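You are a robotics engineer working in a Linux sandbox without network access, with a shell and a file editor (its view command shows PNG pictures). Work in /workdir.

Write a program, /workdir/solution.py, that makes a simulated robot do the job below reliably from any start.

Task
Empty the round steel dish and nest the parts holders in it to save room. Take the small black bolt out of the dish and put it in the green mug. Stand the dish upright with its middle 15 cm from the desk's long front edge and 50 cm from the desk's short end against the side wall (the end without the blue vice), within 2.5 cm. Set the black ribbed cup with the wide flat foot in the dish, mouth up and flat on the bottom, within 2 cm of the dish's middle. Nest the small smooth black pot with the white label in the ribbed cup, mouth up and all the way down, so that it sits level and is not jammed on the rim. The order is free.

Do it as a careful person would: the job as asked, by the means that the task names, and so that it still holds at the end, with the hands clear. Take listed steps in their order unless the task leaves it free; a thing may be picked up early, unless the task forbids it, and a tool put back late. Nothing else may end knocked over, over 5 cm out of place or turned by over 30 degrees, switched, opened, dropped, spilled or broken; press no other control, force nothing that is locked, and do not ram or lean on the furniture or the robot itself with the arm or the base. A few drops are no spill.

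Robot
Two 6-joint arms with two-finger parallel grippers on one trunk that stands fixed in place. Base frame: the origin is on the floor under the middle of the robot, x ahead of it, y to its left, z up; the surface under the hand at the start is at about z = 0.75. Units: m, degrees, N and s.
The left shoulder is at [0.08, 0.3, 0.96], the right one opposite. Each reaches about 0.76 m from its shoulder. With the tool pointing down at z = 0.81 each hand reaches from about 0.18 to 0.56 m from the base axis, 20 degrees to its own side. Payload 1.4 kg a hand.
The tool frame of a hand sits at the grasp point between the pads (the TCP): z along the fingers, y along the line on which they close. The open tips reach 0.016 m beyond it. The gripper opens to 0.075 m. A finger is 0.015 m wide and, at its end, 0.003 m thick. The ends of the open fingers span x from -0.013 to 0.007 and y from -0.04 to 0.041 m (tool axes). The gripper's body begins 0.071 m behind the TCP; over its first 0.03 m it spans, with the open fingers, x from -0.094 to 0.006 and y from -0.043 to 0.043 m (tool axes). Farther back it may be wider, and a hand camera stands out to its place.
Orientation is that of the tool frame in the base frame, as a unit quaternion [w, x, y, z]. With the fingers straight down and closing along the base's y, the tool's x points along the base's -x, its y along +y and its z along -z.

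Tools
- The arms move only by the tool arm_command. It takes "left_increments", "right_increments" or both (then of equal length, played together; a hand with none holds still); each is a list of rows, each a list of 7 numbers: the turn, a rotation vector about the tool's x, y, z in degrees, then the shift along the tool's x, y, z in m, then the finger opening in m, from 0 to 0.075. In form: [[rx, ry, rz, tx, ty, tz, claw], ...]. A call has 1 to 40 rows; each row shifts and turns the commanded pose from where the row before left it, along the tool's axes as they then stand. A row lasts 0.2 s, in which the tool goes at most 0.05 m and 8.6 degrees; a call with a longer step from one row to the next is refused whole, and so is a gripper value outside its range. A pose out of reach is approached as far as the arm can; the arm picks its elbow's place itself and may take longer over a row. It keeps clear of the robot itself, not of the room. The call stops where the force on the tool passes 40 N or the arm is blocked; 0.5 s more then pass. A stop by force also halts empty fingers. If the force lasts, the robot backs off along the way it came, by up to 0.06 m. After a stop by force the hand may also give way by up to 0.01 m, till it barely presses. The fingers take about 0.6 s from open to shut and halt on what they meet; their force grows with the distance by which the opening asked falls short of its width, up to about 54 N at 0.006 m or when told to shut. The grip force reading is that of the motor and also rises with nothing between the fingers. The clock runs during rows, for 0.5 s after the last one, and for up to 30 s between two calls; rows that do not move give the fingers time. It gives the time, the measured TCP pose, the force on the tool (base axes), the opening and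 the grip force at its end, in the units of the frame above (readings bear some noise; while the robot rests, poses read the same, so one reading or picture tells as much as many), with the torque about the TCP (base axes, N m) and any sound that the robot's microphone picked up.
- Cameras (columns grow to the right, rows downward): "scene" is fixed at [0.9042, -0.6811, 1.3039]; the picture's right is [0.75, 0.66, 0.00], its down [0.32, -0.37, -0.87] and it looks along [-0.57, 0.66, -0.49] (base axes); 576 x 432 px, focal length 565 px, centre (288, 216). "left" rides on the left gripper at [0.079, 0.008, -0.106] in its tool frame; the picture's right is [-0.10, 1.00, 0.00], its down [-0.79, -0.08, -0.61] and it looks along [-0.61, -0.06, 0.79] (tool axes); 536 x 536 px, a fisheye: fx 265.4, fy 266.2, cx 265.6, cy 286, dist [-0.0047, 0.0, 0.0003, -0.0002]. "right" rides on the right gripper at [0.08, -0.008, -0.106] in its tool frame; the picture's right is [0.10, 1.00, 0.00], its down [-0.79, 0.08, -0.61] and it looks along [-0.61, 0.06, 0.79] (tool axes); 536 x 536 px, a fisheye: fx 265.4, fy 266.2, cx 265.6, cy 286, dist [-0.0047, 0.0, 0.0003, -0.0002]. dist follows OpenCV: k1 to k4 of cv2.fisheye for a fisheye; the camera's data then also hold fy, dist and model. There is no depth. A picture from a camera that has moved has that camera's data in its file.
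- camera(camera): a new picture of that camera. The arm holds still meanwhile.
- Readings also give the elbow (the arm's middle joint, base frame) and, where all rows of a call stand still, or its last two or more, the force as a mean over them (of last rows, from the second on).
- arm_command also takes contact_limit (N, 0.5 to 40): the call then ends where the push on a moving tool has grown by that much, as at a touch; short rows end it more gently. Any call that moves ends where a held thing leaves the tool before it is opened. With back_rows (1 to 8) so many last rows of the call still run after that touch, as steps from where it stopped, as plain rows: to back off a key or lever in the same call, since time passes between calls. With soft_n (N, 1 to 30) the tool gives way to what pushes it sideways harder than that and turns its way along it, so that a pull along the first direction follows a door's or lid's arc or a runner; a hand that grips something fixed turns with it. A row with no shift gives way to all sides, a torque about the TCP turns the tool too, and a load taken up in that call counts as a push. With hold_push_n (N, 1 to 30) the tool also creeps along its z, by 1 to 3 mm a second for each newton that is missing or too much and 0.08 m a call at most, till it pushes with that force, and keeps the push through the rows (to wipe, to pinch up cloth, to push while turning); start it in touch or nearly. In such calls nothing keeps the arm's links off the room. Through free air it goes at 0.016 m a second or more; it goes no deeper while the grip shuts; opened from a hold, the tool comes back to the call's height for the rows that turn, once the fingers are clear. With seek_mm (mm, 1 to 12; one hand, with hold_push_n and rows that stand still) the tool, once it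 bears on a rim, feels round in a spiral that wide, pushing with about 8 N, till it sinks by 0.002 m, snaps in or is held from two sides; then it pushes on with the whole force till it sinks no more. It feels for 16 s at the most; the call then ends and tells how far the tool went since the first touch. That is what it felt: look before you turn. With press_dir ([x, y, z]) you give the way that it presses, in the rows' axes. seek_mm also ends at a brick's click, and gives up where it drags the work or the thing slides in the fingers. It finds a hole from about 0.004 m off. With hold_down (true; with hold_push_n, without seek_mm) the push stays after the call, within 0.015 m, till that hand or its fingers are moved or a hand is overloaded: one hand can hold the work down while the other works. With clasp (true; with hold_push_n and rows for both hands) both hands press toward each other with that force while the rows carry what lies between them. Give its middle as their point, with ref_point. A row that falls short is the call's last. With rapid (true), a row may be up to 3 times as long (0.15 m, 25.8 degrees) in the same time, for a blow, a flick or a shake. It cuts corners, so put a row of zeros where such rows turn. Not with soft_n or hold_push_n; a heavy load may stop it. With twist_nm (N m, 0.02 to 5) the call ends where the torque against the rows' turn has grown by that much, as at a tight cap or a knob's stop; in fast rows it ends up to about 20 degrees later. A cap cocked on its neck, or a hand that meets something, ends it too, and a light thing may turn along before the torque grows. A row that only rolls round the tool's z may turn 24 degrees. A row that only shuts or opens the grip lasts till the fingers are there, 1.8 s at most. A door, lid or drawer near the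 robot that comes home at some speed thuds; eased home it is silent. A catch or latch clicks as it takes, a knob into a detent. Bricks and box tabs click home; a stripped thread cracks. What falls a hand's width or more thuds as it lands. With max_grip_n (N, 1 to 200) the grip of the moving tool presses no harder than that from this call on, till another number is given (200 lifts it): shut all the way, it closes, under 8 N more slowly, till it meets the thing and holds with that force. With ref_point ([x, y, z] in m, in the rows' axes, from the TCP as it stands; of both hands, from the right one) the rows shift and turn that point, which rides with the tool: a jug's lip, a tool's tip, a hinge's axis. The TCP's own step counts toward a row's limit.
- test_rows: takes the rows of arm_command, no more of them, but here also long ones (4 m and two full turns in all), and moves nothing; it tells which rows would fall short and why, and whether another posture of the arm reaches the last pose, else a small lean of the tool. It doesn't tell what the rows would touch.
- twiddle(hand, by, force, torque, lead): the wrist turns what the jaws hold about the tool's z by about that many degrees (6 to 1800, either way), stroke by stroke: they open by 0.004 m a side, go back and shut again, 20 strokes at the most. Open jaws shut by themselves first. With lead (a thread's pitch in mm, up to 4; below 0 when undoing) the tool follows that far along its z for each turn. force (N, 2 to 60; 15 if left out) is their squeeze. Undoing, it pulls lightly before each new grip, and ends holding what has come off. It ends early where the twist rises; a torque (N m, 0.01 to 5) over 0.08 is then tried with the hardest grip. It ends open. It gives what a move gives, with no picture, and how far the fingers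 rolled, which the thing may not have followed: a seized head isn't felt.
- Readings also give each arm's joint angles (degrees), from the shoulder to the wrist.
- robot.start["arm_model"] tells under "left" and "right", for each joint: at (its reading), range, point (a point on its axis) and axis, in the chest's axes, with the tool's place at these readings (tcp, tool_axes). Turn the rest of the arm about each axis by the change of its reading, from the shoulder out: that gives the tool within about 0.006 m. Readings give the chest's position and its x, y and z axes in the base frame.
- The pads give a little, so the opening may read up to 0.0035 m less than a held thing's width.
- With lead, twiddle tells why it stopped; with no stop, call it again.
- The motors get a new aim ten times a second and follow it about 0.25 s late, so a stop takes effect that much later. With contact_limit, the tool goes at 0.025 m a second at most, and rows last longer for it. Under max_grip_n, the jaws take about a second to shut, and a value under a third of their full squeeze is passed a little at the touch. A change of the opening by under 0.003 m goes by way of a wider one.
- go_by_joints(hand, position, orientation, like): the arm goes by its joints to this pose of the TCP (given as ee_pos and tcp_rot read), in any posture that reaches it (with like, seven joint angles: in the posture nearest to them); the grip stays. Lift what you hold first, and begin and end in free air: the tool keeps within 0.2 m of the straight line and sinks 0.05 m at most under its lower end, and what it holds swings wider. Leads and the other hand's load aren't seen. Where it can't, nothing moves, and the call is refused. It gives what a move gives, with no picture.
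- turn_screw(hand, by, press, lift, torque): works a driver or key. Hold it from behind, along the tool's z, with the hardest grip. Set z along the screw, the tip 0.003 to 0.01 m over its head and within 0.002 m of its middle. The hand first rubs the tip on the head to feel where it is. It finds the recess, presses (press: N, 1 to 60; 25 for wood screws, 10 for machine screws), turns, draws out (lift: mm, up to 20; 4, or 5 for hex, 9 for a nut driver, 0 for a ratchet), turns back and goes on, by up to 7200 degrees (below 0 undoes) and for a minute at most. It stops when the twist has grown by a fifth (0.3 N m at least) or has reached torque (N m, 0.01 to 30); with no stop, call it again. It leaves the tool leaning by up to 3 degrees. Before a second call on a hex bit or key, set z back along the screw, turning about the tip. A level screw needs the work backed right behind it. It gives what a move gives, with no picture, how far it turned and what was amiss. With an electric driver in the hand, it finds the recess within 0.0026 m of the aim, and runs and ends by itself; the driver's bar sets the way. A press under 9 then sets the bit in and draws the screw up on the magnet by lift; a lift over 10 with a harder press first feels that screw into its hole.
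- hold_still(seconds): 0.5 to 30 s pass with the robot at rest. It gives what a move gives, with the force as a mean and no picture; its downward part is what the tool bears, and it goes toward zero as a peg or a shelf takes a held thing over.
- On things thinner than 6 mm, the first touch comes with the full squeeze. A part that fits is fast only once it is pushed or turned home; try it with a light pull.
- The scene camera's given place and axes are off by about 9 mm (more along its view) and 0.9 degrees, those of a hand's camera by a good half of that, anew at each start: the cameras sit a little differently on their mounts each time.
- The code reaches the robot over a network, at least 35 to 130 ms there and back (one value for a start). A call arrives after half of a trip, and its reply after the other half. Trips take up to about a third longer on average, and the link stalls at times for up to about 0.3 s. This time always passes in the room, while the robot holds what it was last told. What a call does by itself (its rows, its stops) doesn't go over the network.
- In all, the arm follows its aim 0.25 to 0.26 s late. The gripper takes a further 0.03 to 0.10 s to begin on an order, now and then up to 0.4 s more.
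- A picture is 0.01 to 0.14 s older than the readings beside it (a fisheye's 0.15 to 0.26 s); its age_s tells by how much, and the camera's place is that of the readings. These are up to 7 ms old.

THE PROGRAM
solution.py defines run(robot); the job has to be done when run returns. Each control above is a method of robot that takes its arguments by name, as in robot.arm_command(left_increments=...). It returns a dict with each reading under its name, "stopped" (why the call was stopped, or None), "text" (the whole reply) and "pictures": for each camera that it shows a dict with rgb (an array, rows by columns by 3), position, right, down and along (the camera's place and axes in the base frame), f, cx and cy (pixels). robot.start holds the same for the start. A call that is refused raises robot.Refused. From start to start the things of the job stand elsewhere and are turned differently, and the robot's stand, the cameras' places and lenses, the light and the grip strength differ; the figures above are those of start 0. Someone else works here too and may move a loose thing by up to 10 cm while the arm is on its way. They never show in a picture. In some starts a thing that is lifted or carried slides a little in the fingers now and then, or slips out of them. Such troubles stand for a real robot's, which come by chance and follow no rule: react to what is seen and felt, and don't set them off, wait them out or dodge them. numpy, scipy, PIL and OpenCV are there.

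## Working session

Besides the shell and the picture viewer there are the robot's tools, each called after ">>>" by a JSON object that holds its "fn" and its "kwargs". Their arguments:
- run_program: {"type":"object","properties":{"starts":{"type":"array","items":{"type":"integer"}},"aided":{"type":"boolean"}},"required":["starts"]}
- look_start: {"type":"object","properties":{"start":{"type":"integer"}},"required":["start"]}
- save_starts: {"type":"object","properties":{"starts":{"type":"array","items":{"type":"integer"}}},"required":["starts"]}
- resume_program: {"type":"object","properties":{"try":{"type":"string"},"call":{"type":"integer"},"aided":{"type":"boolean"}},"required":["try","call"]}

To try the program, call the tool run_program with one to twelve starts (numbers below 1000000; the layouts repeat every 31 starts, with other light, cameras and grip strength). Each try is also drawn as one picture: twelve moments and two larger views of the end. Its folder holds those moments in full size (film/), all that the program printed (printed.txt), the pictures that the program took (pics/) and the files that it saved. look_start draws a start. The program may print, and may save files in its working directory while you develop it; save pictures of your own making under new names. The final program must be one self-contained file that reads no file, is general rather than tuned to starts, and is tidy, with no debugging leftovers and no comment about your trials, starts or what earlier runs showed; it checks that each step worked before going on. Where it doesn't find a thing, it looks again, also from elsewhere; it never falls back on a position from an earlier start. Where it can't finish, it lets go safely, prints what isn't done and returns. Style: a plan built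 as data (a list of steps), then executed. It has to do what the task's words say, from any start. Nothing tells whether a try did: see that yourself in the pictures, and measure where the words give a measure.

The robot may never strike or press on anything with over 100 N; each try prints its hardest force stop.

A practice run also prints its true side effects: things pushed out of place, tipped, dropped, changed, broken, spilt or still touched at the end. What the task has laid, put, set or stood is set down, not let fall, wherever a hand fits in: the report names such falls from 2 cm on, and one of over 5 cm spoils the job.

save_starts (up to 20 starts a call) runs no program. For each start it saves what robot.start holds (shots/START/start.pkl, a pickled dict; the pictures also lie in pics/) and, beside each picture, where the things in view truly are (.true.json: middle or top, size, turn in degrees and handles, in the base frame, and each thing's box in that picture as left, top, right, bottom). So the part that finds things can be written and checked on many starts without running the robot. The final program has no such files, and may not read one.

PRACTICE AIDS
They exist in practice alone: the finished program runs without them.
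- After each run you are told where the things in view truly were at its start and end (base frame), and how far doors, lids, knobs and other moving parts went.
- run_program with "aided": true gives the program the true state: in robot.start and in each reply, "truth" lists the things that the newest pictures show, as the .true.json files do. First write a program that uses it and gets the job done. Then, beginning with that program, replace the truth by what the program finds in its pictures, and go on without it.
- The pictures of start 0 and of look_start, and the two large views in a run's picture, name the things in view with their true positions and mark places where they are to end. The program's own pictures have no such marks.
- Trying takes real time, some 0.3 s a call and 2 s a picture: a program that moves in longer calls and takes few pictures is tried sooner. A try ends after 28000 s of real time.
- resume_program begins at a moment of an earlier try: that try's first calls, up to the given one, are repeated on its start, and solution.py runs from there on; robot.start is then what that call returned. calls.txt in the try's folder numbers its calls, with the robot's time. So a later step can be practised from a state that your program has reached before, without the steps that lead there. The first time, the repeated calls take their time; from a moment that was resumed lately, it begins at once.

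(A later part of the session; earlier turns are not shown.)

View /workdir/dev/m1.png

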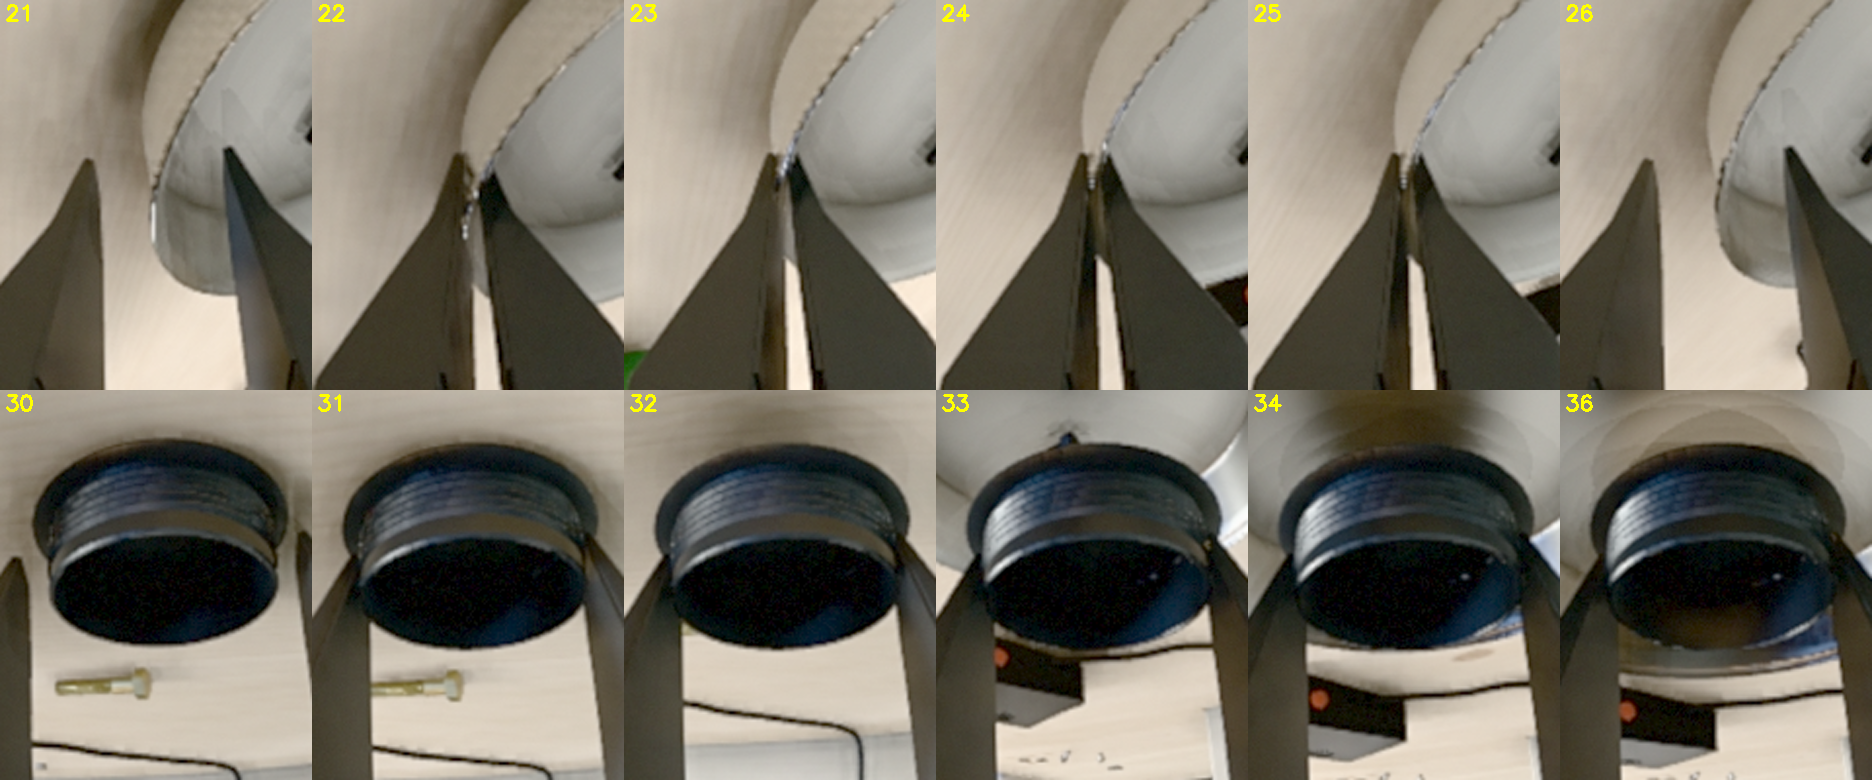

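```bash
cd /workdir && cat dev/build.sh && wc -l dev/p*.py && cat dev/p1_head.py dev/p2_arm.py
```

```text
#!/bin/bash
cd /workdir/dev; cat p[1-9]_*.py > sol.py; cat sol.py log_tail.py > ../solution.py
   94 dev/p1_head.py
  132 dev/p2_arm.py
  196 dev/p3_vision.py
  117 dev/p4_survey.py
  188 dev/p5_bench.py
  145 dev/p6_job.py
   35 dev/pnp.py
    9 dev/pnp0.py
  916 total
"""Put the bolt in the mug, stand the dish on its spot, and nest the ribbed cup and the pot in it.

The hands first survey the desk and calibrate themselves on their own fingertips and on the room's
straight lines. Every grasp and every set-down is then aimed from close by with the hand's camera.

Lengths are in m. A "stance" is a tool orientation (yaw, lean, cant) in degrees: the tool points down,
its camera looks along the yaw, the fingers lean outward by lean, and their closing line tilts by cant.
"""
from collections import namedtuple

import cv2
import numpy as np
from scipy.ndimage import gaussian_filter1d, maximum_filter1d
from scipy.optimize import least_squares
from scipy.signal import fftconvolve, find_peaks
from scipy.spatial.transform import Rotation

DESK = 0.75
FROM_FRONT, FROM_END = 0.15, 0.50
DISH_FLOOR, DISH_SLANT, CUP_FLOOR = 0.013, 22, 0.003
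UP = np.array([0.0, 0.0, 1.0])

OPEN = 0.075
SPREAD = {"bolt": 0.026, "dish": 0.034, "cup": OPEN, "pot": OPEN}  # the fingers' opening before they take a thing
TIP = np.array([0.006, 0.0, 0.016])  # the fingers' leading corner, in tool axes
# A finger's cross-sections: tool z, tool x of its far edge, thickness at the near and at the far edge.
FINGER = [(0.016, -0.007, 0.003, 0.003), (-0.012, -0.031, 0.012, 0.006), (-0.040, -0.060, 0.028, 0.012),
          (-0.055, -0.094, 0.036, 0.02), (-0.070, -0.094, 0.036, 0.036)]
SHELF = np.array([[-0.09, -0.425, 0.80], [0.155, 0.425, 0.86]])  # the part of the trunk that bears the arms


class Setback(Exception):
    """A step did not work out this time."""


def turn(vector):
    return Rotation.from_rotvec(vector).as_matrix()


def unit(v):
    return v / np.linalg.norm(v, axis=-1, keepdims=True)


def heading(degrees):
    a = np.radians(degrees)
    return np.stack([np.cos(a), np.sin(a), 0 * a], -1)


def bearing(v):
    return np.degrees(np.arctan2(v[..., 1], v[..., 0]))


def wrap(degrees):
    return (degrees + 180) % 360 - 180


def apart(a, b):
    return np.linalg.norm((a - b)[..., :2], axis=-1)


def axes_of(stance):
    yaw, lean, cant = np.reshape(stance, (-1, 3)).T
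    return Rotation.from_euler("ZXY", np.c_[yaw, cant, 180 - lean], degrees=True).as_matrix().reshape(*np.shape(stance), 3)


def stance_of(axes):
    yaw, cant, pitch = Rotation.from_matrix(axes).as_euler("ZXY", degrees=True)
    return np.array([yaw, wrap(180 - pitch), cant])


def picture_axes(picture):
    return Rotation.from_matrix(np.stack([picture["right"], picture["down"], picture["along"]], 1)).as_matrix()


def box_corners(xs, ys, zs):
    return np.array([[x, y, z] for x in xs for y in ys for z in zs], float)


def finger_sections(opening, side):
    return [np.array([[x, side * (opening / 2 + t), z] for x, t in ((0.007, 0), (0.007, near), (far, thin), (far, 0))])
            for z, far, near, thin in FINGER]


def hand_points(opening):
    """Points all over the hand, its camera and its wrist, from the fingertips' leading corner, in tool axes."""
    parts = [box_corners(np.linspace(-0.094, 0.007, 5), np.linspace(-0.07, 0.07, 6), (-0.06, -0.1)),
             box_corners((-0.12, -0.06, 0.0), (-0.04, 0, 0.04), (-0.13, -0.2)),
             box_corners((0.03, 0.06, 0.085, 0.102), (-0.027, 0, 0.027), (-0.088, -0.125))]
    for side in (-1, 1):
        sections = finger_sections(opening, side)
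        parts += [np.linspace(a, b, 3, endpoint=False).reshape(-1, 3) for a, b in zip(sections, sections[1:])]
    return np.vstack(parts) - TIP


class Arm:
    """One arm. Its poses are those of the fingertips' leading corner, with the wrist's errors taken out."""

    def __init__(self, robot, side):
        self.robot, self.side, self.reading = robot, side, robot.start
        self.sign = 1 if side == "left" else -1
        self.opening = OPEN
        self.load = None
        self.wrist_error = np.zeros(3)
        tcp, axes = self.read_pose()
        picture = robot.start["pictures"][side]
        self.camera_place = (picture["position"] - tcp) @ axes
        self.camera_axes = axes.T @ picture_axes(picture)

        model = robot.start["arm_model"][side]
        point, roll_axis = np.array(model["point"]), np.array(model["axis"][6])
        wrist = point[6] + roll_axis * ((point[5] - point[6]) @ roll_axis)
        self.wrist = np.array(model["tool_axes"]) @ (wrist - model["tcp"])
        self.base = np.array([*point[0, :2], point[1, 2]]) + robot.start["chest position"]
        self.links = [apart(point[1], point[0]), *np.linalg.norm([point[3] - point[1], point[4] - point[3], wrist - point[4]], axis=1)]

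    def read_pose(self):
        w, x, y, z = self.reading[self.side + "_tcp_rot"]
        return np.array(self.reading[self.side + "_ee_pos"]), Rotation.from_quat([x, y, z, w]).as_matrix()

    def wrist_axes(self, tcp, axes):
        """The three wrist joints' axes, as rows."""
        pitch = heading(bearing(tcp + axes @ self.wrist - self.base) + 90)
        return np.array([pitch, unit(np.cross(pitch, axes[:, 2])), axes[:, 2]])

    def true_axes(self, tcp, axes, direction=1):
        return turn(direction * self.wrist_error @ self.wrist_axes(tcp, axes)) @ axes

    def pose(self):
        tcp, axes = self.read_pose()
        axes = self.true_axes(tcp, axes)
        return tcp + axes @ TIP, axes

    @property
    def tip(self):
        return self.pose()[0]

    @property
    def stance(self):
        return stance_of(self.pose()[1])

    @property
    def width(self):
        return self.reading[self.side + "_width"]

    def strain(self, tips, axes):
        """How near these poses take the joints to their ends: 0 is easy, 1 is the most that will do."""
        offset, upper, fore, hand = self.links
        wrist = tips + axes @ (self.wrist - TIP) - self.base
        ahead = heading(bearing(wrist))
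        across = np.cross(UP, ahead)
        x, z = axes[..., 0], axes[..., 2]
        down = unit(z - across * (z * across).sum(-1, keepdims=True))
        joint = wrist - hand * down - offset * ahead
        span = np.linalg.norm(joint, axis=-1)
        bend = np.arccos(np.clip((span ** 2 - upper ** 2 - fore ** 2) / (2 * upper * fore), -1, 1))
        shoulder = np.arctan2((joint * ahead).sum(-1), joint[..., 2]) - np.arcsin(fore * np.sin(bend) / span)
        pitch = wrap(np.degrees(np.arctan2((down * ahead).sum(-1), down[..., 2]) - shoulder - bend)) - 14
        level = np.cross(across, down)
        roll = np.degrees(np.arctan2((np.cross(level, x) * z).sum(-1), (level * x).sum(-1)))
        terms = [(span - (upper + fore - 0.045)) / 0.04, (np.degrees(bend) - 135) / 20, (abs(pitch) - 76) / 10,
                 (abs(roll) - 90) / 22, (abs(bearing(wrist)) - 110) / 25]
        return np.maximum(np.max(terms, 0), 0)

    def command(self, rows, **options):
        for i in range(0, len(rows), 40):
            self.reading = self.robot.arm_command(**{self.side + "_increments": rows[i:i + 40]}, **options)
            if self.reading["stopped"]:
                return False
        return True

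    def follow(self, path, step=0.04, **options):
        """Goes through (tip, stance) waypoints; False if the robot stopped on the way."""
        tcp, axes = self.read_pose()
        rows = []
        for tip, stance in path:
            goal_axes = axes_of(stance)
            goal = tip - goal_axes @ TIP
            spin = Rotation.from_matrix(axes.T @ self.true_axes(goal, goal_axes, -1)).as_rotvec()
            count = int(max(np.linalg.norm(goal - tcp) / step, np.degrees(np.linalg.norm(spin)) / 8)) + 1
            for _ in range(count):
                rows.append([float(v) for v in (*np.degrees(spin) / count, *(goal - tcp) @ axes / count, self.opening)])
                axes = axes @ turn(spin / count)
            tcp = goal
        return self.command(rows, **options)

    def go(self, path, step=0.04):
        if not self.follow(path, step):
            raise Setback(f"the {self.side} arm was stopped: {self.reading['stopped']}")

    def settle(self, tip, stance, within=0.0015, tries=5, step=0.02):
        """Goes straight to a pose and takes up what the soft joints leave short."""
        for _ in range(tries):
            self.go([(tip, stance)], step)
            if np.linalg.norm(self.tip - tip) < within:
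                break

    def lower(self, tip, stance, step=0.012):
        """Goes down to a pose in short steps, each of which steers back onto the upright line through it."""
        for _ in range(int((self.tip[2] - tip[2]) / step) + 4):
            self.settle(tip + UP * max(self.tip[2] - tip[2] - step, 0), stance, tries=1)
            if self.tip[2] < tip[2] + 0.001:
                break

    def touch_down(self, tip, stance, beyond, force=4):
        """Goes down until it meets something, which is expected at this pose; False if it has met nothing by `beyond`."""
        for _ in range(4):
            if not self.follow([(tip - UP * beyond, stance)], 0.004, contact_limit=force):
                return True
            if self.tip[2] < tip[2] - beyond + 0.002:
                break
        return False

    def grip(self, opening, rows=2, **options):
        self.opening = opening
        self.command([[0, 0, 0, 0, 0, 0, opening]] * rows, **options)

    def snap(self):
        """A picture with the readings that belong to it."""
        picture = self.robot.camera(camera=self.side)["pictures"][self.side]
        return Shot(self, picture, *self.read_pose(), self.width)


Shot = namedtuple("Shot", "arm picture tcp axes opening")
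Load = namedtuple("Load", "name points contents width")  # points: as hand_points gives them
```

```bash
cd /workdir && cat dev/p3_vision.py
```

```text
GREY, GREEN, WARMTH = range(3)
# A circular edge of a round thing: which part of it shows, in which layer of the picture,
# and whether that layer rises outward (1), falls (-1) or may do either (0).
Ring = namedtuple("Ring", "radius z shows layer sign")
# A round thing: the least slope that counts as one of its edges, and the least quality of a true fit.
Shape = namedtuple("Shape", "radius height contrast quality rings")
SHAPES = {
    "mug": Shape(0.040, 0.095, 3, 0.45, [Ring(0.0375, 0.095, "whole", GREY, 0), Ring(0.0378, 0.094, "near", GREEN, 1),
                                         Ring(0.0375, 0.0076, "near", GREEN, -1)]),
    "dish": Shape(0.075, 0.042, 3, 0.5, [Ring(0.074, 0.042, "whole", GREY, 0), Ring(0.062, 0.014, "inside", GREY, 0)]),
    "cup": Shape(0.036, 0.024, 8, 0.72, [Ring(0.0286, 0.024, "outline", GREY, 1), Ring(0.0348, 0.0037, "outline", GREY, 1)]),
    "pot": Shape(0.028, 0.035, 8, 0.55, [Ring(0.0274, 0.035, "whole", GREY, 1), Ring(0.0242, 0.0055, "outline", GREY, 1)]),
}
Fit = namedtuple("Fit", "foot quality seen")


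def sample(image, uv):
    flat = uv.astype(np.float32).reshape(uv.shape[0], -1, 2)
    out = cv2.remap(image, flat[..., 0], flat[..., 1], cv2.INTER_LINEAR)
    return out.reshape(uv.shape[:-1] + image.shape[2:])


def fisheye(picture, rays):
    """The pixels of rays that are given in the camera's axes."""
    r = np.hypot(rays[..., 0], rays[..., 1]) + 1e-12
    angle = np.arctan2(r, rays[..., 2])
    scale = angle * np.polyval([*picture["dist"][::-1], 1], angle * angle) / r
    return np.stack([picture["cx"] + picture["f"] * scale * rays[..., 0],
                     picture["cy"] + picture["fy"] * scale * rays[..., 1]], -1)


def circle(radius, z=0.0, count=24):
    return radius * heading(np.arange(count) * 360 / count) + UP * z


def square(reach, cell):
    line = np.arange(-round(reach / cell), round(reach / cell) + 1) * cell
    x, y = np.meshgrid(line, line)
    return np.stack([x, y, 0 * x], -1)


class View:
    """A hand camera's picture, placed in the room, with the hand itself masked."""

    def __init__(self, shot):
        self.shot, arm = shot, shot.arm
        self.tool = arm.true_axes(shot.tcp, shot.axes)
        self.place, self.axes = shot.tcp + self.tool @ arm.camera_place, self.tool @ arm.camera_axes
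        self.rgb = shot.picture["rgb"].astype(np.float32)
        self.grey = cv2.GaussianBlur(self.rgb.mean(2), (0, 0), 0.6)
        red, green, blue = np.moveaxis(cv2.GaussianBlur(self.rgb, (0, 0), 0.8), 2, 0)
        greenness = np.clip(150 * (green - np.maximum(red, blue)) / (green + 15), 0, 40)
        self.layers = np.dstack([self.grey, greenness, 100 * (red - blue) / (red + blue + 15)])
        v, u = np.indices(self.grey.shape)
        self.mask = np.zeros_like(self.grey)
        self.mask[5:-5, 5:-5] = (np.hypot(u - shot.picture["cx"], v - shot.picture["cy"]) < 1.06 * shot.picture["f"])[5:-5, 5:-5]
        parts = [box_corners((0.007, -0.094), (-0.05, 0.05), (-0.056, -0.095)),
                 box_corners((-0.012, -0.075), (-0.033, 0.033), (-0.09, -0.2))]
        for side in (-1, 1):
            sections = finger_sections(shot.opening, side)
            parts += [np.vstack(pair) for pair in zip(sections, sections[1:])]
        for part in parts:
            self.hide(shot.tcp + ((part[:, None] + part) / 2).reshape(-1, 3) @ self.tool.T)

    def project(self, points):
        return fisheye(self.shot.picture, (points - self.place) @ self.axes)

    def hide(self, points):
        outline = cv2.convexHull(self.project(points).round().astype(np.int32))
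        cv2.fillConvexPoly(self.mask, outline, 0)
        cv2.polylines(self.mask, [outline], True, 0, 5)

    def ring_peaks(self, name, around, reach, count):
        """The places near a point where the picture best shows a thing's circles."""
        shape, cell = SHAPES[name], 0.002
        grid = around + square(reach + shape.radius, cell)
        votes = 0
        for ring in shape.rings:
            uv = self.project(grid + UP * ring.z)
            dy, dx = np.gradient(cv2.GaussianBlur(sample(self.layers, uv)[..., ring.layer], (0, 0), 1.0))
            slope = (dx + 1j * dy) / np.sqrt(dx ** 2 + dy ** 2 + shape.contrast ** 2 / 4) * (sample(self.mask, uv) > 0.99)
            offset = square(ring.radius + 0.005, cell) @ [-1, -1j, 0]
            band = np.exp(-0.5 * ((abs(offset) - ring.radius) / 0.002) ** 2)
            power = 1 if ring.sign else 2
            kernel = (ring.sign or 1) * band / band.sum() * np.exp(-1j * power * np.angle(offset))
            votes = votes + fftconvolve(slope ** power, kernel, "same").real
        votes[apart(grid, around) > reach] = 0
        peaks = (votes == cv2.dilate(votes, np.ones((15, 15)))) & (votes > 0.2)
        return grid[peaks][np.argsort(-votes[peaks])[:count]]

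    def ring_points(self, rings, foot, axes):
        """The points of a thing's circles that should show: offsets, pixels, outward normals, layers and signs."""
        eye = (self.place - foot) @ axes

        def radius_at(points, z):
            return apart(eye + (points - eye) * (z - eye[2]) / (points[:, 2:] - eye[2]), 0)

        rows = []
        for ring in rings:
            p = circle(ring.radius, ring.z, 72)
            if ring.shows == "outline":
                p = p[np.all([radius_at(p, other.z) > other.radius for other in rings if other != ring], 0)]
            elif ring.shows == "inside":
                p = p[radius_at(p, rings[0].z) < rings[0].radius - 0.003]
            elif ring.shows == "near":
                p = p[(p[:, :2] * unit(eye - p)[:, :2]).sum(1) > 0.1 * ring.radius]
            rows += [[*point, ring.layer, ring.sign] for point in p]
        points, kinds = np.hsplit(np.array(rows), [3])
        uv = self.project(foot + points @ axes.T)
        along = unit(self.project(foot + (points + 0.01 * np.cross(UP, points)) @ axes.T) - uv)
        free = sample(self.mask, uv) > 0.99
        return points[free] @ axes.T, uv[free], along[free, ::-1] * [-1, 1], kinds[free].astype(int), free.mean()

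    def fit_round(self, name, foot, axes=np.eye(3), height_doubt=0.008):
        """Draws a thing's circles onto the picture's edges, starting from a guess of its foot."""
        shape, guess = SHAPES[name], foot
        for reach in (7, 5, 3, 2, 2):
            points, uv, normal, kinds, seen = self.ring_points(shape.rings, foot, axes)
            if len(points) < 12:
                return Fit(foot, 0.0, 0.0)
            shift, strength = edges_near(self.layers, uv, normal, *kinds.T, reach)
            weight = strength ** 2 / (strength ** 2 + shape.contrast ** 2)
            jacobian = np.stack([((self.project(foot + points + 1e-4 * e) - uv) * normal).sum(1) / 1e-4 for e in np.eye(3)], 1)
            prior, step = np.diag([100, 100, height_doubt ** -2]), np.zeros(3)
            for scale in (reach, reach / 2, reach / 3, reach / 3):
                weighted = jacobian.T * weight / (1 + ((shift - jacobian @ step) / scale) ** 2) ** 2 / 8
                step = np.linalg.solve(weighted @ jacobian + prior, weighted @ shift + prior @ (guess - foot))
            foot = foot + step
        slack = 0.5 + 0.1 / np.linalg.norm(foot - self.place)
        return Fit(foot, np.mean(weight * np.exp(-0.5 * ((shift - jacobian @ step) / slack) ** 2)), seen)

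    def slide(self, point, z):
        """The point at another height that shows at the same pixel."""
        return self.place + (point - self.place) * (z - self.place[2]) / (point[2] - self.place[2])

    def find_round(self, name, around, reach, support):
        """The best true fit of a thing near a point, or None. support gives the height that it would stand at."""
        fits = []
        for peak in [around, *self.ring_peaks(name, around, reach, 4)]:
            fit = self.fit_round(name, self.slide(peak, support(name, peak)))
            if fit.quality > 0.6 * SHAPES[name].quality and fit.seen > 0.4:
                fits += [self.fit_round(name, self.slide(fit.foot, support(name, peak) + dz)) for dz in (-0.006, 0, 0.006)]
        fits = [fit for fit in fits if fit.quality > SHAPES[name].quality and fit.seen > 0.45]
        fits.sort(key=lambda fit: -fit.quality * fit.seen ** 0.25)
        return next((fit for fit in fits if name != "pot" or not self.shows_cup(fit.foot)), None)

    def shows_cup(self, pot_foot):
        """Whether what looks like the pot's rim is that of the ribbed cup."""
        rim = pot_foot + UP * SHAPES["pot"].height
        foot = rim + (rim - self.place) * 0.04 - UP * SHAPES["cup"].height
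        return self.fit_round("cup", foot).quality > SHAPES["cup"].quality

    def handle_votes(self, foot):
        """For every 10 degrees round the mug: how much speaks for its handle being there."""
        body = np.zeros_like(self.mask)
        hull = self.project(foot + np.vstack([circle(0.042), circle(0.042, SHAPES["mug"].height)]))
        cv2.fillConvexPoly(body, cv2.convexHull(hull.astype(np.int32)), 1)
        uv = self.project(foot + np.array([circle(r, z, 36) for r, z in ((0.06, 0.077), (0.071, 0.058), (0.062, 0.035))]))
        green = sample(cv2.dilate(self.layers[..., GREEN], np.ones((3, 3))), uv) > 8
        return (np.where(green, 1, -1) * sample(self.mask * (1 - body), uv)).sum(0)

    def find_bolt(self, around, reach):
        """The middle and the yaw of the bolt-shaped black mark near a point, at that point's height; or None."""
        cell = 0.0007
        grid = around + square(reach + 0.02, cell)
        uv = self.project(grid)
        flat = cv2.GaussianBlur(sample(self.grey, uv), (0, 0), 1.0) + 5
        shade = 1 - flat / cv2.morphologyEx(flat, cv2.MORPH_CLOSE, cv2.getStructuringElement(cv2.MORPH_ELLIPSE, (23, 23)))
        hidden = cv2.dilate((sample(self.mask, uv) < 0.99).astype(np.uint8), np.ones((5, 5)))
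        marks = []
        for level in (0.3, 0.45):
            _, labels, stats, _ = cv2.connectedComponentsWithStats((shade > level).astype(np.uint8))
            for label in np.flatnonzero(abs(stats[:, cv2.CC_STAT_AREA] * cell ** 2 - 2e-4) < 1.4e-4):
                mark = labels == label
                points = grid[mark] - grid[mark].mean(0)
                axes = np.linalg.svd(points, full_matrices=False)[2]
                spread = points @ axes.T
                length, width, _ = np.ptp(spread, axis=0) + cell
                middle = grid[mark].mean(0) + axes[0] * (spread[:, 0].max() + spread[:, 0].min()) / 2
                if 0.022 < length < 0.035 and width < 0.014 and apart(middle, around) < reach and not hidden[mark].any():
                    marks.append((np.percentile(shade[mark], 70) - 20 * abs(length - 0.028), middle, bearing(axes[0])))
        best = max(marks, key=lambda mark: mark[0], default=(0,))
        return best[1:] if best[0] > 0.35 else None


def edges_near(layers, uv, normal, layer, signs, reach):
    """How far along each normal the strongest near edge lies, in pixels, and how strong it is."""
    steps = np.arange(-reach - 1, reach + 1.01, 0.5)
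    line = sample(layers, uv[:, None] + steps[:, None] * normal[:, None])[np.arange(len(uv)), :, layer]
    slope, steps = line[:, 2:] - line[:, :-2], steps[1:-1]
    slope = np.where(signs[:, None] == 0, abs(slope), signs[:, None] * slope)
    best = (slope * np.exp(-0.5 * (steps / reach) ** 2))[:, 1:-1].argmax(1) + 1
    before, peak, after = (slope[np.arange(len(best)), best + d] for d in (-1, 0, 1))
    return steps[best] + 0.25 * np.clip((before - after) / np.minimum(before - 2 * peak + after, -1e-6), -2, 2), np.maximum(peak, 0)
```

```bash
cd /workdir && cat dev/p4_survey.py dev/p5_bench.py
```

```text
def calibrate_mount(arm, shots):
    """Puts the hand's camera where it must sit for the open fingertips to show as they do."""
    picture = shots[0].picture
    brightest = np.max([shot.picture["rgb"].mean(2) for shot in shots], 0).astype(np.float32)
    corners = TIP + np.array([[0, -0.0385, 0], [0, 0.0385, 0]])

    def pixels(place):
        return fisheye(picture, (corners - place) @ arm.camera_axes)

    found = []
    for (u, v), inward in zip(pixels(arm.camera_place).astype(int), (0.25, -0.25)):
        patch = cv2.resize(brightest[v - 45:v + 50, u - 45:u + 45], None, fx=4, fy=4, interpolation=cv2.INTER_CUBIC)
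        _, labels = cv2.connectedComponents((patch < np.sqrt(np.prod(np.percentile(patch, [5, 55]) + 10)) - 10).astype(np.uint8))
        y, x = np.nonzero(labels == np.bincount(labels[-1], labels[-1] > 0).argmax())
        point = inward * x - y > np.max(inward * x - y) - 2
        found.append(np.array([x[point].mean(), y[point].mean()]) / 4 + [u - 45.375, v - 45.375])
    fit = least_squares(lambda place: (pixels(place) - found).ravel(), arm.camera_place)
    if abs(fit.fun).max() < 3 and np.linalg.norm(fit.x - arm.camera_place) < 0.025:
        arm.camera_place = fit.x


def straight_lines(view):
    """For each straight edge in a picture: the normal of its plane of sight (camera axes), and its doubt."""
    half, focal = 550, 280
    rays = square(half, 1) + UP * focal
    flat = sample(255 * (view.rgb.mean(2) / 255) ** 0.7, fisheye(view.shot.picture, rays)).astype(np.uint8)
    ends = cv2.createLineSegmentDetector(cv2.LSD_REFINE_STD, 0.7, 0.6, 1.0).detect(flat)[0].reshape(-1, 2, 2)
    ends = unit(np.dstack([ends - half, np.full(ends.shape[:2], focal)]))
    normals = np.cross(ends[:, 0], ends[:, 1])
    lengths = np.linalg.norm(normals, axis=1)
    free = sample(cv2.erode(view.mask, np.ones((11, 11))), fisheye(view.shot.picture, ends.sum(1))) > 0.99
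    keep = free & (lengths > 0.05)
    return unit(normals[keep]), 0.0012 / lengths[keep] + 0.006


def calibrate_wrist(arm, shots):
    """Sets the wrist's tilt errors so that the room's edges run level or upright.

    Returns the room's turn as this hand sees it, in degrees mod 90.
    """
    lines = [straight_lines(View(shot)) for shot in shots]
    doubt = np.concatenate([d for _, d in lines])

    def misses(x):
        arm.wrist_error = np.array([x[0], x[1], 0])
        normals = np.vstack([n @ (arm.true_axes(s.tcp, s.axes) @ arm.camera_axes).T for s, (n, _) in zip(shots, lines)])
        return abs(normals @ turn(UP * x[2])).min(1) / doubt

    guesses = box_corners((-0.04, 0, 0.04), (-0.04, 0, 0.04), np.radians(np.arange(0, 90, 2)))
    x = min(guesses, key=lambda x: np.log1p(misses(x) ** 2 / 4).sum())
    for scale in (2, 1, 0.6):
        x = least_squares(misses, x, loss="cauchy", f_scale=scale).x
    arm.wrist_error = np.array([x[0], x[1], 0])
    return np.degrees(x[2])


def common_turn(sightings):
    """The turn of all cameras about the upright, in degrees, by which they best agree on where things are."""
    pull, hold = 0.0, 0.03 ** -2
    for pairs in sightings:
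        eyes = np.array([view.place for view, _ in pairs])
        rays = np.array([foot for _, foot in pairs]) - eyes
        weights = 1 / (0.004 ** 2 + 0.02 ** 2 * apart(rays, 0) ** 2)
        feet, swing = eyes + rays, np.cross(UP, rays)
        feet, swing = (v - np.average(v, 0, weights) for v in (feet, swing))
        pull -= weights @ (feet * swing).sum(1)
        hold += weights @ (swing * swing).sum(1)
    return np.degrees(pull / hold)


def rise_across(view, layer, points):
    """The rise of a layer from row to row of these points, as a median over the columns in view."""
    uv = view.project(points)
    values = sample(np.log(view.grey + 5) if layer == GREY else view.layers[..., layer], uv)
    free = sample(view.mask, uv) > 0.99
    values = gaussian_filter1d(values, 1.5, axis=0)
    rise = np.ma.masked_array(np.roll(values, -5, 0) - np.roll(values, 5, 0), ~(np.roll(free, -9, 0) & np.roll(free, 9, 0)))
    rise[:9] = rise[-9:] = np.ma.masked
    return np.where(rise.count(1) > 0.3 * points.shape[1], np.ma.median(rise, 1).filled(0), 0)


def consensus(estimates, what):
    """The weighted mean of those (value, weight) pairs that lie near the best-backed value."""
    if not estimates:
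        raise Setback(f"{what} was not seen")
    values, weights = np.array([v for v, _ in estimates]), np.array([w for _, w in estimates])
    near = np.linalg.norm((values[:, None] - values).reshape(len(values), len(values), -1), axis=2) < 0.025
    backers = near[(near @ np.sqrt(weights)).argmax()]
    return np.average(values[backers], 0, weights[backers])


def front_edge(views, inward, along, feet):
    """How far inward the desk's front edge lies: the last brightening line before the things."""
    depths = (feet @ inward).min() + np.arange(-0.3, -0.01, 0.001)
    stretch = np.median(feet @ along) + np.arange(-0.15, 0.15, 0.003)
    points = depths[:, None, None] * inward + stretch[:, None] * along + UP * DESK
    estimates = []
    for view in views:
        rise = rise_across(view, GREY, points)
        peaks, _ = find_peaks(rise, height=max(0.1, 0.3 * rise.max()))
        if len(peaks):
            estimates.append((depths[peaks[-1]], np.linalg.norm(points[peaks[-1]].mean(0) - view.place) ** -4))
    return consensus(estimates, "the desk's front edge")


def wall_end(views, inward, along, feet, front):
    """How far along the desk ends: there the wood's warm colour gives way to the side wall's grey."""
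    places = (feet @ along).max() + np.arange(0.01, 0.6, 0.001)
    points = places[:, None, None] * along + (front + np.arange(0.015, 0.25, 0.002))[:, None] * inward + UP * DESK
    estimates = []
    for view in views:
        fall = -rise_across(view, WARMTH, points)
        if fall.max() > 3:
            estimates.append((places[fall.argmax()], np.linalg.norm(points[fall.argmax()].mean(0) - view.place) ** -4))
    return consensus(estimates, "the desk's end at the wall")


class Bench:
    """What is known of the desk and of the things on it. A thing's place is the middle of its foot."""

    def __init__(self):
        self.things = {}
        self.handle_votes = np.zeros(36)
        self.bolt_yaw = 0.0
        self.inward, self.along = np.eye(3)[:2]
        self.front = self.end = np.inf

    @property
    def spot(self):
        """Where the dish is to stand."""
        return (self.front + FROM_FRONT) * self.inward + (self.end - FROM_END) * self.along + UP * DESK

    def read_survey(self, shots):
        """Calibrates the hands on these pictures, then finds the things and the desk's edges in them."""
        turns = {}
        for arm in dict.fromkeys(shot.arm for shot in shots):
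            own = [shot for shot in shots if shot.arm is arm]
            calibrate_mount(arm, own)
            turns[arm] = calibrate_wrist(arm, own)

        def views_for(room_turn):
            for arm, seen in turns.items():
                arm.wrist_error[2] = np.radians(wrap(4 * (seen - room_turn)) / 4)
            return [View(shot) for shot in shots]

        def place_of(name):
            return consensus([(foot, np.linalg.norm(foot - views[i].place) ** -4) for i, foot in sightings[name]], f"the {name}")

        self.things = {}
        room_turn = bearing(heading(4 * np.array(list(turns.values()))).sum(0)) / 4
        views = views_for(room_turn)
        sightings = {name: [] for name in SHAPES}
        for i, view in enumerate(views):
            for name in SHAPES:
                fit = view.find_round(name, view.place + UP * (DESK - view.place[2]), 0.48, self.support)
                if fit:
                    sightings[name].append((i, fit.foot))
        sightings = {name: [(i, foot) for i, foot in found if apart(foot, place_of(name)) < 0.05] if found else []
                     for name, found in sightings.items()}
        room_turn += common_turn([[(views[i], foot) for i, foot in found] for found in sightings.values() if found])
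        rough, views = views, views_for(room_turn)
        sightings = {name: [(i, views[i].place + views[i].axes @ rough[i].axes.T @ (foot - rough[i].place)) for i, foot in found]
                     for name, found in sightings.items()}
        self.things = {name: place_of(name) for name in SHAPES}
        self.handle_votes = sum(views[i].handle_votes(foot) for i, foot in sightings["mug"])

        # All things lie ahead of the robot, and seen from the front the side wall is at the desk's left end.
        feet = np.array(list(self.things.values()))
        self.inward = max(heading(room_turn + 90 * np.arange(4)), key=lambda way: (feet @ way).min())
        self.along = np.cross(UP, self.inward)
        front = front_edge(views, self.inward, self.along, feet)
        self.front, self.end = front, wall_end(views, self.inward, self.along, feet, front)

    def within(self, point, name, radius):
        return name in self.things and apart(point, self.things[name]) < radius

    def holders_at(self, point):
        return [name for name in ("cup", "pot") if self.within(point, name, 0.03)]

    def support(self, name, point):
        """The height of what a thing would stand on at this point."""
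        z = DESK
        if name in ("cup", "pot", "bolt") and self.within(point, "dish", 0.06):
            z = self.things["dish"][2] + DISH_FLOOR
        if name == "pot" and self.within(point, "cup", 0.02):
            z += CUP_FLOOR
        return z

    def gap(self, points, but=()):
        """How far points are from the robot's shelf and from the things on the desk."""
        gaps = [np.maximum(SHELF[0] - points, points - SHELF[1]).max(-1)]
        for name in set(self.things) & set(SHAPES) - set(but):
            foot, shape = self.things[name], SHAPES[name]
            radius, height = apart(points, foot), points[..., 2] - foot[2]
            aside = radius - shape.radius
            if name == "dish":
                aside = np.maximum(aside, 0.052 + 0.45 * height - radius)
            gaps.append(np.maximum(aside, height - shape.height))
            if name == "mug":
                handle = foot + 0.058 * heading(10 * gaussian_filter1d(self.handle_votes, 0.8, mode="wrap").argmax())
                gaps.append(np.maximum(apart(points, handle) - 0.022, height - 0.087))
        return np.min(gaps, 0)

    def clutter_gap(self, points):
        """How far points are from the back of the desk, where other low things lie about."""
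        return np.maximum(self.front + 0.27 - points @ self.inward, points[..., 2] - DESK - 0.04)

    def is_free(self, name, foot):
        """Whether a thing can stand on the desk at this place."""
        radius = SHAPES[name].radius
        return (radius + 0.01 < foot @ self.inward - self.front < 0.27 - radius and self.end - foot @ self.along > 0.12
                and not self.within(foot, "dish" if name != "dish" else "", 0.075)
                and self.gap(foot + np.vstack([circle(radius, 0.02), circle(radius / 2, 0.02)]), [name]).min() > 0.025)

    def pose_cost(self, arm, tips, stances, opening, but, rise):
        """How awkward these poses are, from which the hand must also rise; infinite where they will not do."""
        axes = axes_of(stances.reshape(-1, 3))
        tips = np.broadcast_to(tips, stances.shape).reshape(-1, 3)
        strain = np.maximum(arm.strain(tips, axes), arm.strain(tips + UP * rise, axes))
        cost, easy = np.full(len(tips), np.inf), strain < 1
        points = tips[easy, None] + hand_points(opening) @ axes[easy].transpose(0, 2, 1)
        gap = np.minimum(self.gap(points, but), self.end - 0.015 - points @ self.along).min(1, initial=1)
        clutter = self.clutter_gap(points).min(1, initial=1)
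        cost[easy] = np.where(gap > 0.004, 3 * strain[easy] ** 2 + 4 * np.clip(1 - gap / 0.025, 0, 1) ** 2 + (clutter < 0), np.inf)
        return cost.reshape(stances.shape[:-1])

    def route(self, arm, tip, stance):
        """Waypoints round the arm's base to a pose, as low as the things on the way allow."""
        ends = np.array([arm.tip, tip]) - arm.base
        stances = np.array([arm.stance, stance])
        stances[:, 0] = bearing(ends) + wrap(stances[:, 0] - bearing(ends))
        count = int(max(apart(*ends) / 0.02, np.ptp(stances, axis=0).max() / 7)) + 2
        radii, angles, heights = np.linspace(*np.c_[apart(ends, 0), bearing(ends), ends[:, 2]], count).T
        tips = arm.base + radii[:, None] * heading(angles) + heights[:, None] * UP
        stances = np.linspace(*stances, count)
        body, but = hand_points(arm.opening), []
        if arm.load:
            body, but = np.vstack([body, arm.load.points]), [arm.load.name, *arm.load.contents]
        body = body @ axes_of(stances).transpose(0, 2, 1)
        for _ in range(40):
            points = tips[:, None] + body
            gap = np.min([self.gap(points, but), self.clutter_gap(points) + 0.01, points[..., 2] - DESK], 0)
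            tips[gap.min(1) < 0.016, 2] += 0.005
        z = maximum_filter1d(tips[:, 2], 3)
        tips[:, 2] = np.minimum(np.maximum.accumulate(z), np.maximum.accumulate(z[::-1])[::-1])
        return list(zip(tips, stances))


Move = namedtuple("Move", "cost arm pick place")
YAWS = np.arange(-180, 180, 10)


def stance_grid(yaws, leans, cants):
    """Stances as a table: a row for each yaw, a column for each tilt."""
    return box_corners(yaws, leans, cants).reshape(len(yaws), -1, 3)


def grip_offset(name, stance):
    """Where the fingertips hold a thing, from its foot."""
    yaw, lean, cant = np.moveaxis(np.asarray(stance), -1, 0)
    if name == "dish":
        return UP * 0.019 - 0.0635 * heading(yaw + 90 * np.sign(cant)) - 0.004 * heading(yaw)
    if name == "bolt":
        return -0.003 * heading(yaw)
    return UP * (0.008 if name == "cup" else 0.024) - (0.006 - 0.0001 * lean[..., None]) * heading(yaw)


def best_move(bench, arms, name, target):
    """The easiest way for one hand to carry a round thing upright to a place, or None."""
    stances = stance_grid(YAWS, np.arange(0, 45, 5), (-DISH_SLANT, DISH_SLANT) if name == "dish" else (0,))
    offsets, foot = grip_offset(name, stances), bench.things[name]
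    moves = []
    for arm in arms:
        pick, place = (bench.pose_cost(arm, point + offsets, stances, SPREAD[name], [name, *bench.holders_at(point)], 0.06)
                       for point in (foot, target))
        rolls = [wrap(YAWS - bearing(point - arm.base)) for point in (foot, target)]
        total = ((pick + ((stances[..., 1] - 15) / 25) ** 2)[:, None] + place
                 + (abs(rolls[0][:, None] - rolls[1]) / 120 + (abs(rolls[0][:, None]) + abs(rolls[1])) / 300)[..., None])
        i, j, tilt = np.unravel_index(total.argmin(), total.shape)
        moves.append(Move(total[i, j, tilt], arm, stances[i, tilt], stances[j, tilt]))
    move = min(moves, key=lambda move: move.cost)
    return move if np.isfinite(move.cost) else None


def best_bolt_move(bench, arms):
    """The easiest way for one hand to take the bolt across its shank and to dip into the mug, or None."""
    askew = np.arange(-30, 31, 10)
    picks = stance_grid(bench.bolt_yaw + np.r_[askew, askew + 180], np.arange(0, 40, 5), np.arange(-20, 21, 5))
    dips = stance_grid(YAWS, np.arange(10, 35, 5), np.arange(-10, 11, 5))
    moves = []
    for arm in arms:
        pick = bench.pose_cost(arm, bench.things["bolt"] + grip_offset("bolt", picks), picks, SPREAD["bolt"], [], 0.06)
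        pick += (np.r_[askew, askew][:, None] / 22) ** 2 + (picks[..., 1] / 25) ** 2 + (picks[..., 2] / 14) ** 2
        dip = bench.pose_cost(arm, bench.things["mug"] + dip_offset(dips), dips, 0.005, ["mug"], 0.08)
        dip += ((dips[..., 1] - 20) / 10) ** 2 + (dips[..., 2] / 5) ** 2 + abs(wrap(dips[..., 0] - bearing(bench.things["mug"] - arm.base))) / 150
        moves.append(Move(pick.min() + dip.min(), arm, picks.reshape(-1, 3)[pick.argmin()], dips.reshape(-1, 3)[dip.argmin()]))
    move = min(moves, key=lambda move: move.cost)
    return move if np.isfinite(move.cost) else None


def dip_offset(stance):
    """Where the fingertips are, from the mug's foot, when the shut fingers fill its mouth."""
    return UP * SHAPES["mug"].height - axes_of(stance) @ [-0.018, 0, -0.039] * [1, 1, 0] - UP * 0.045
```

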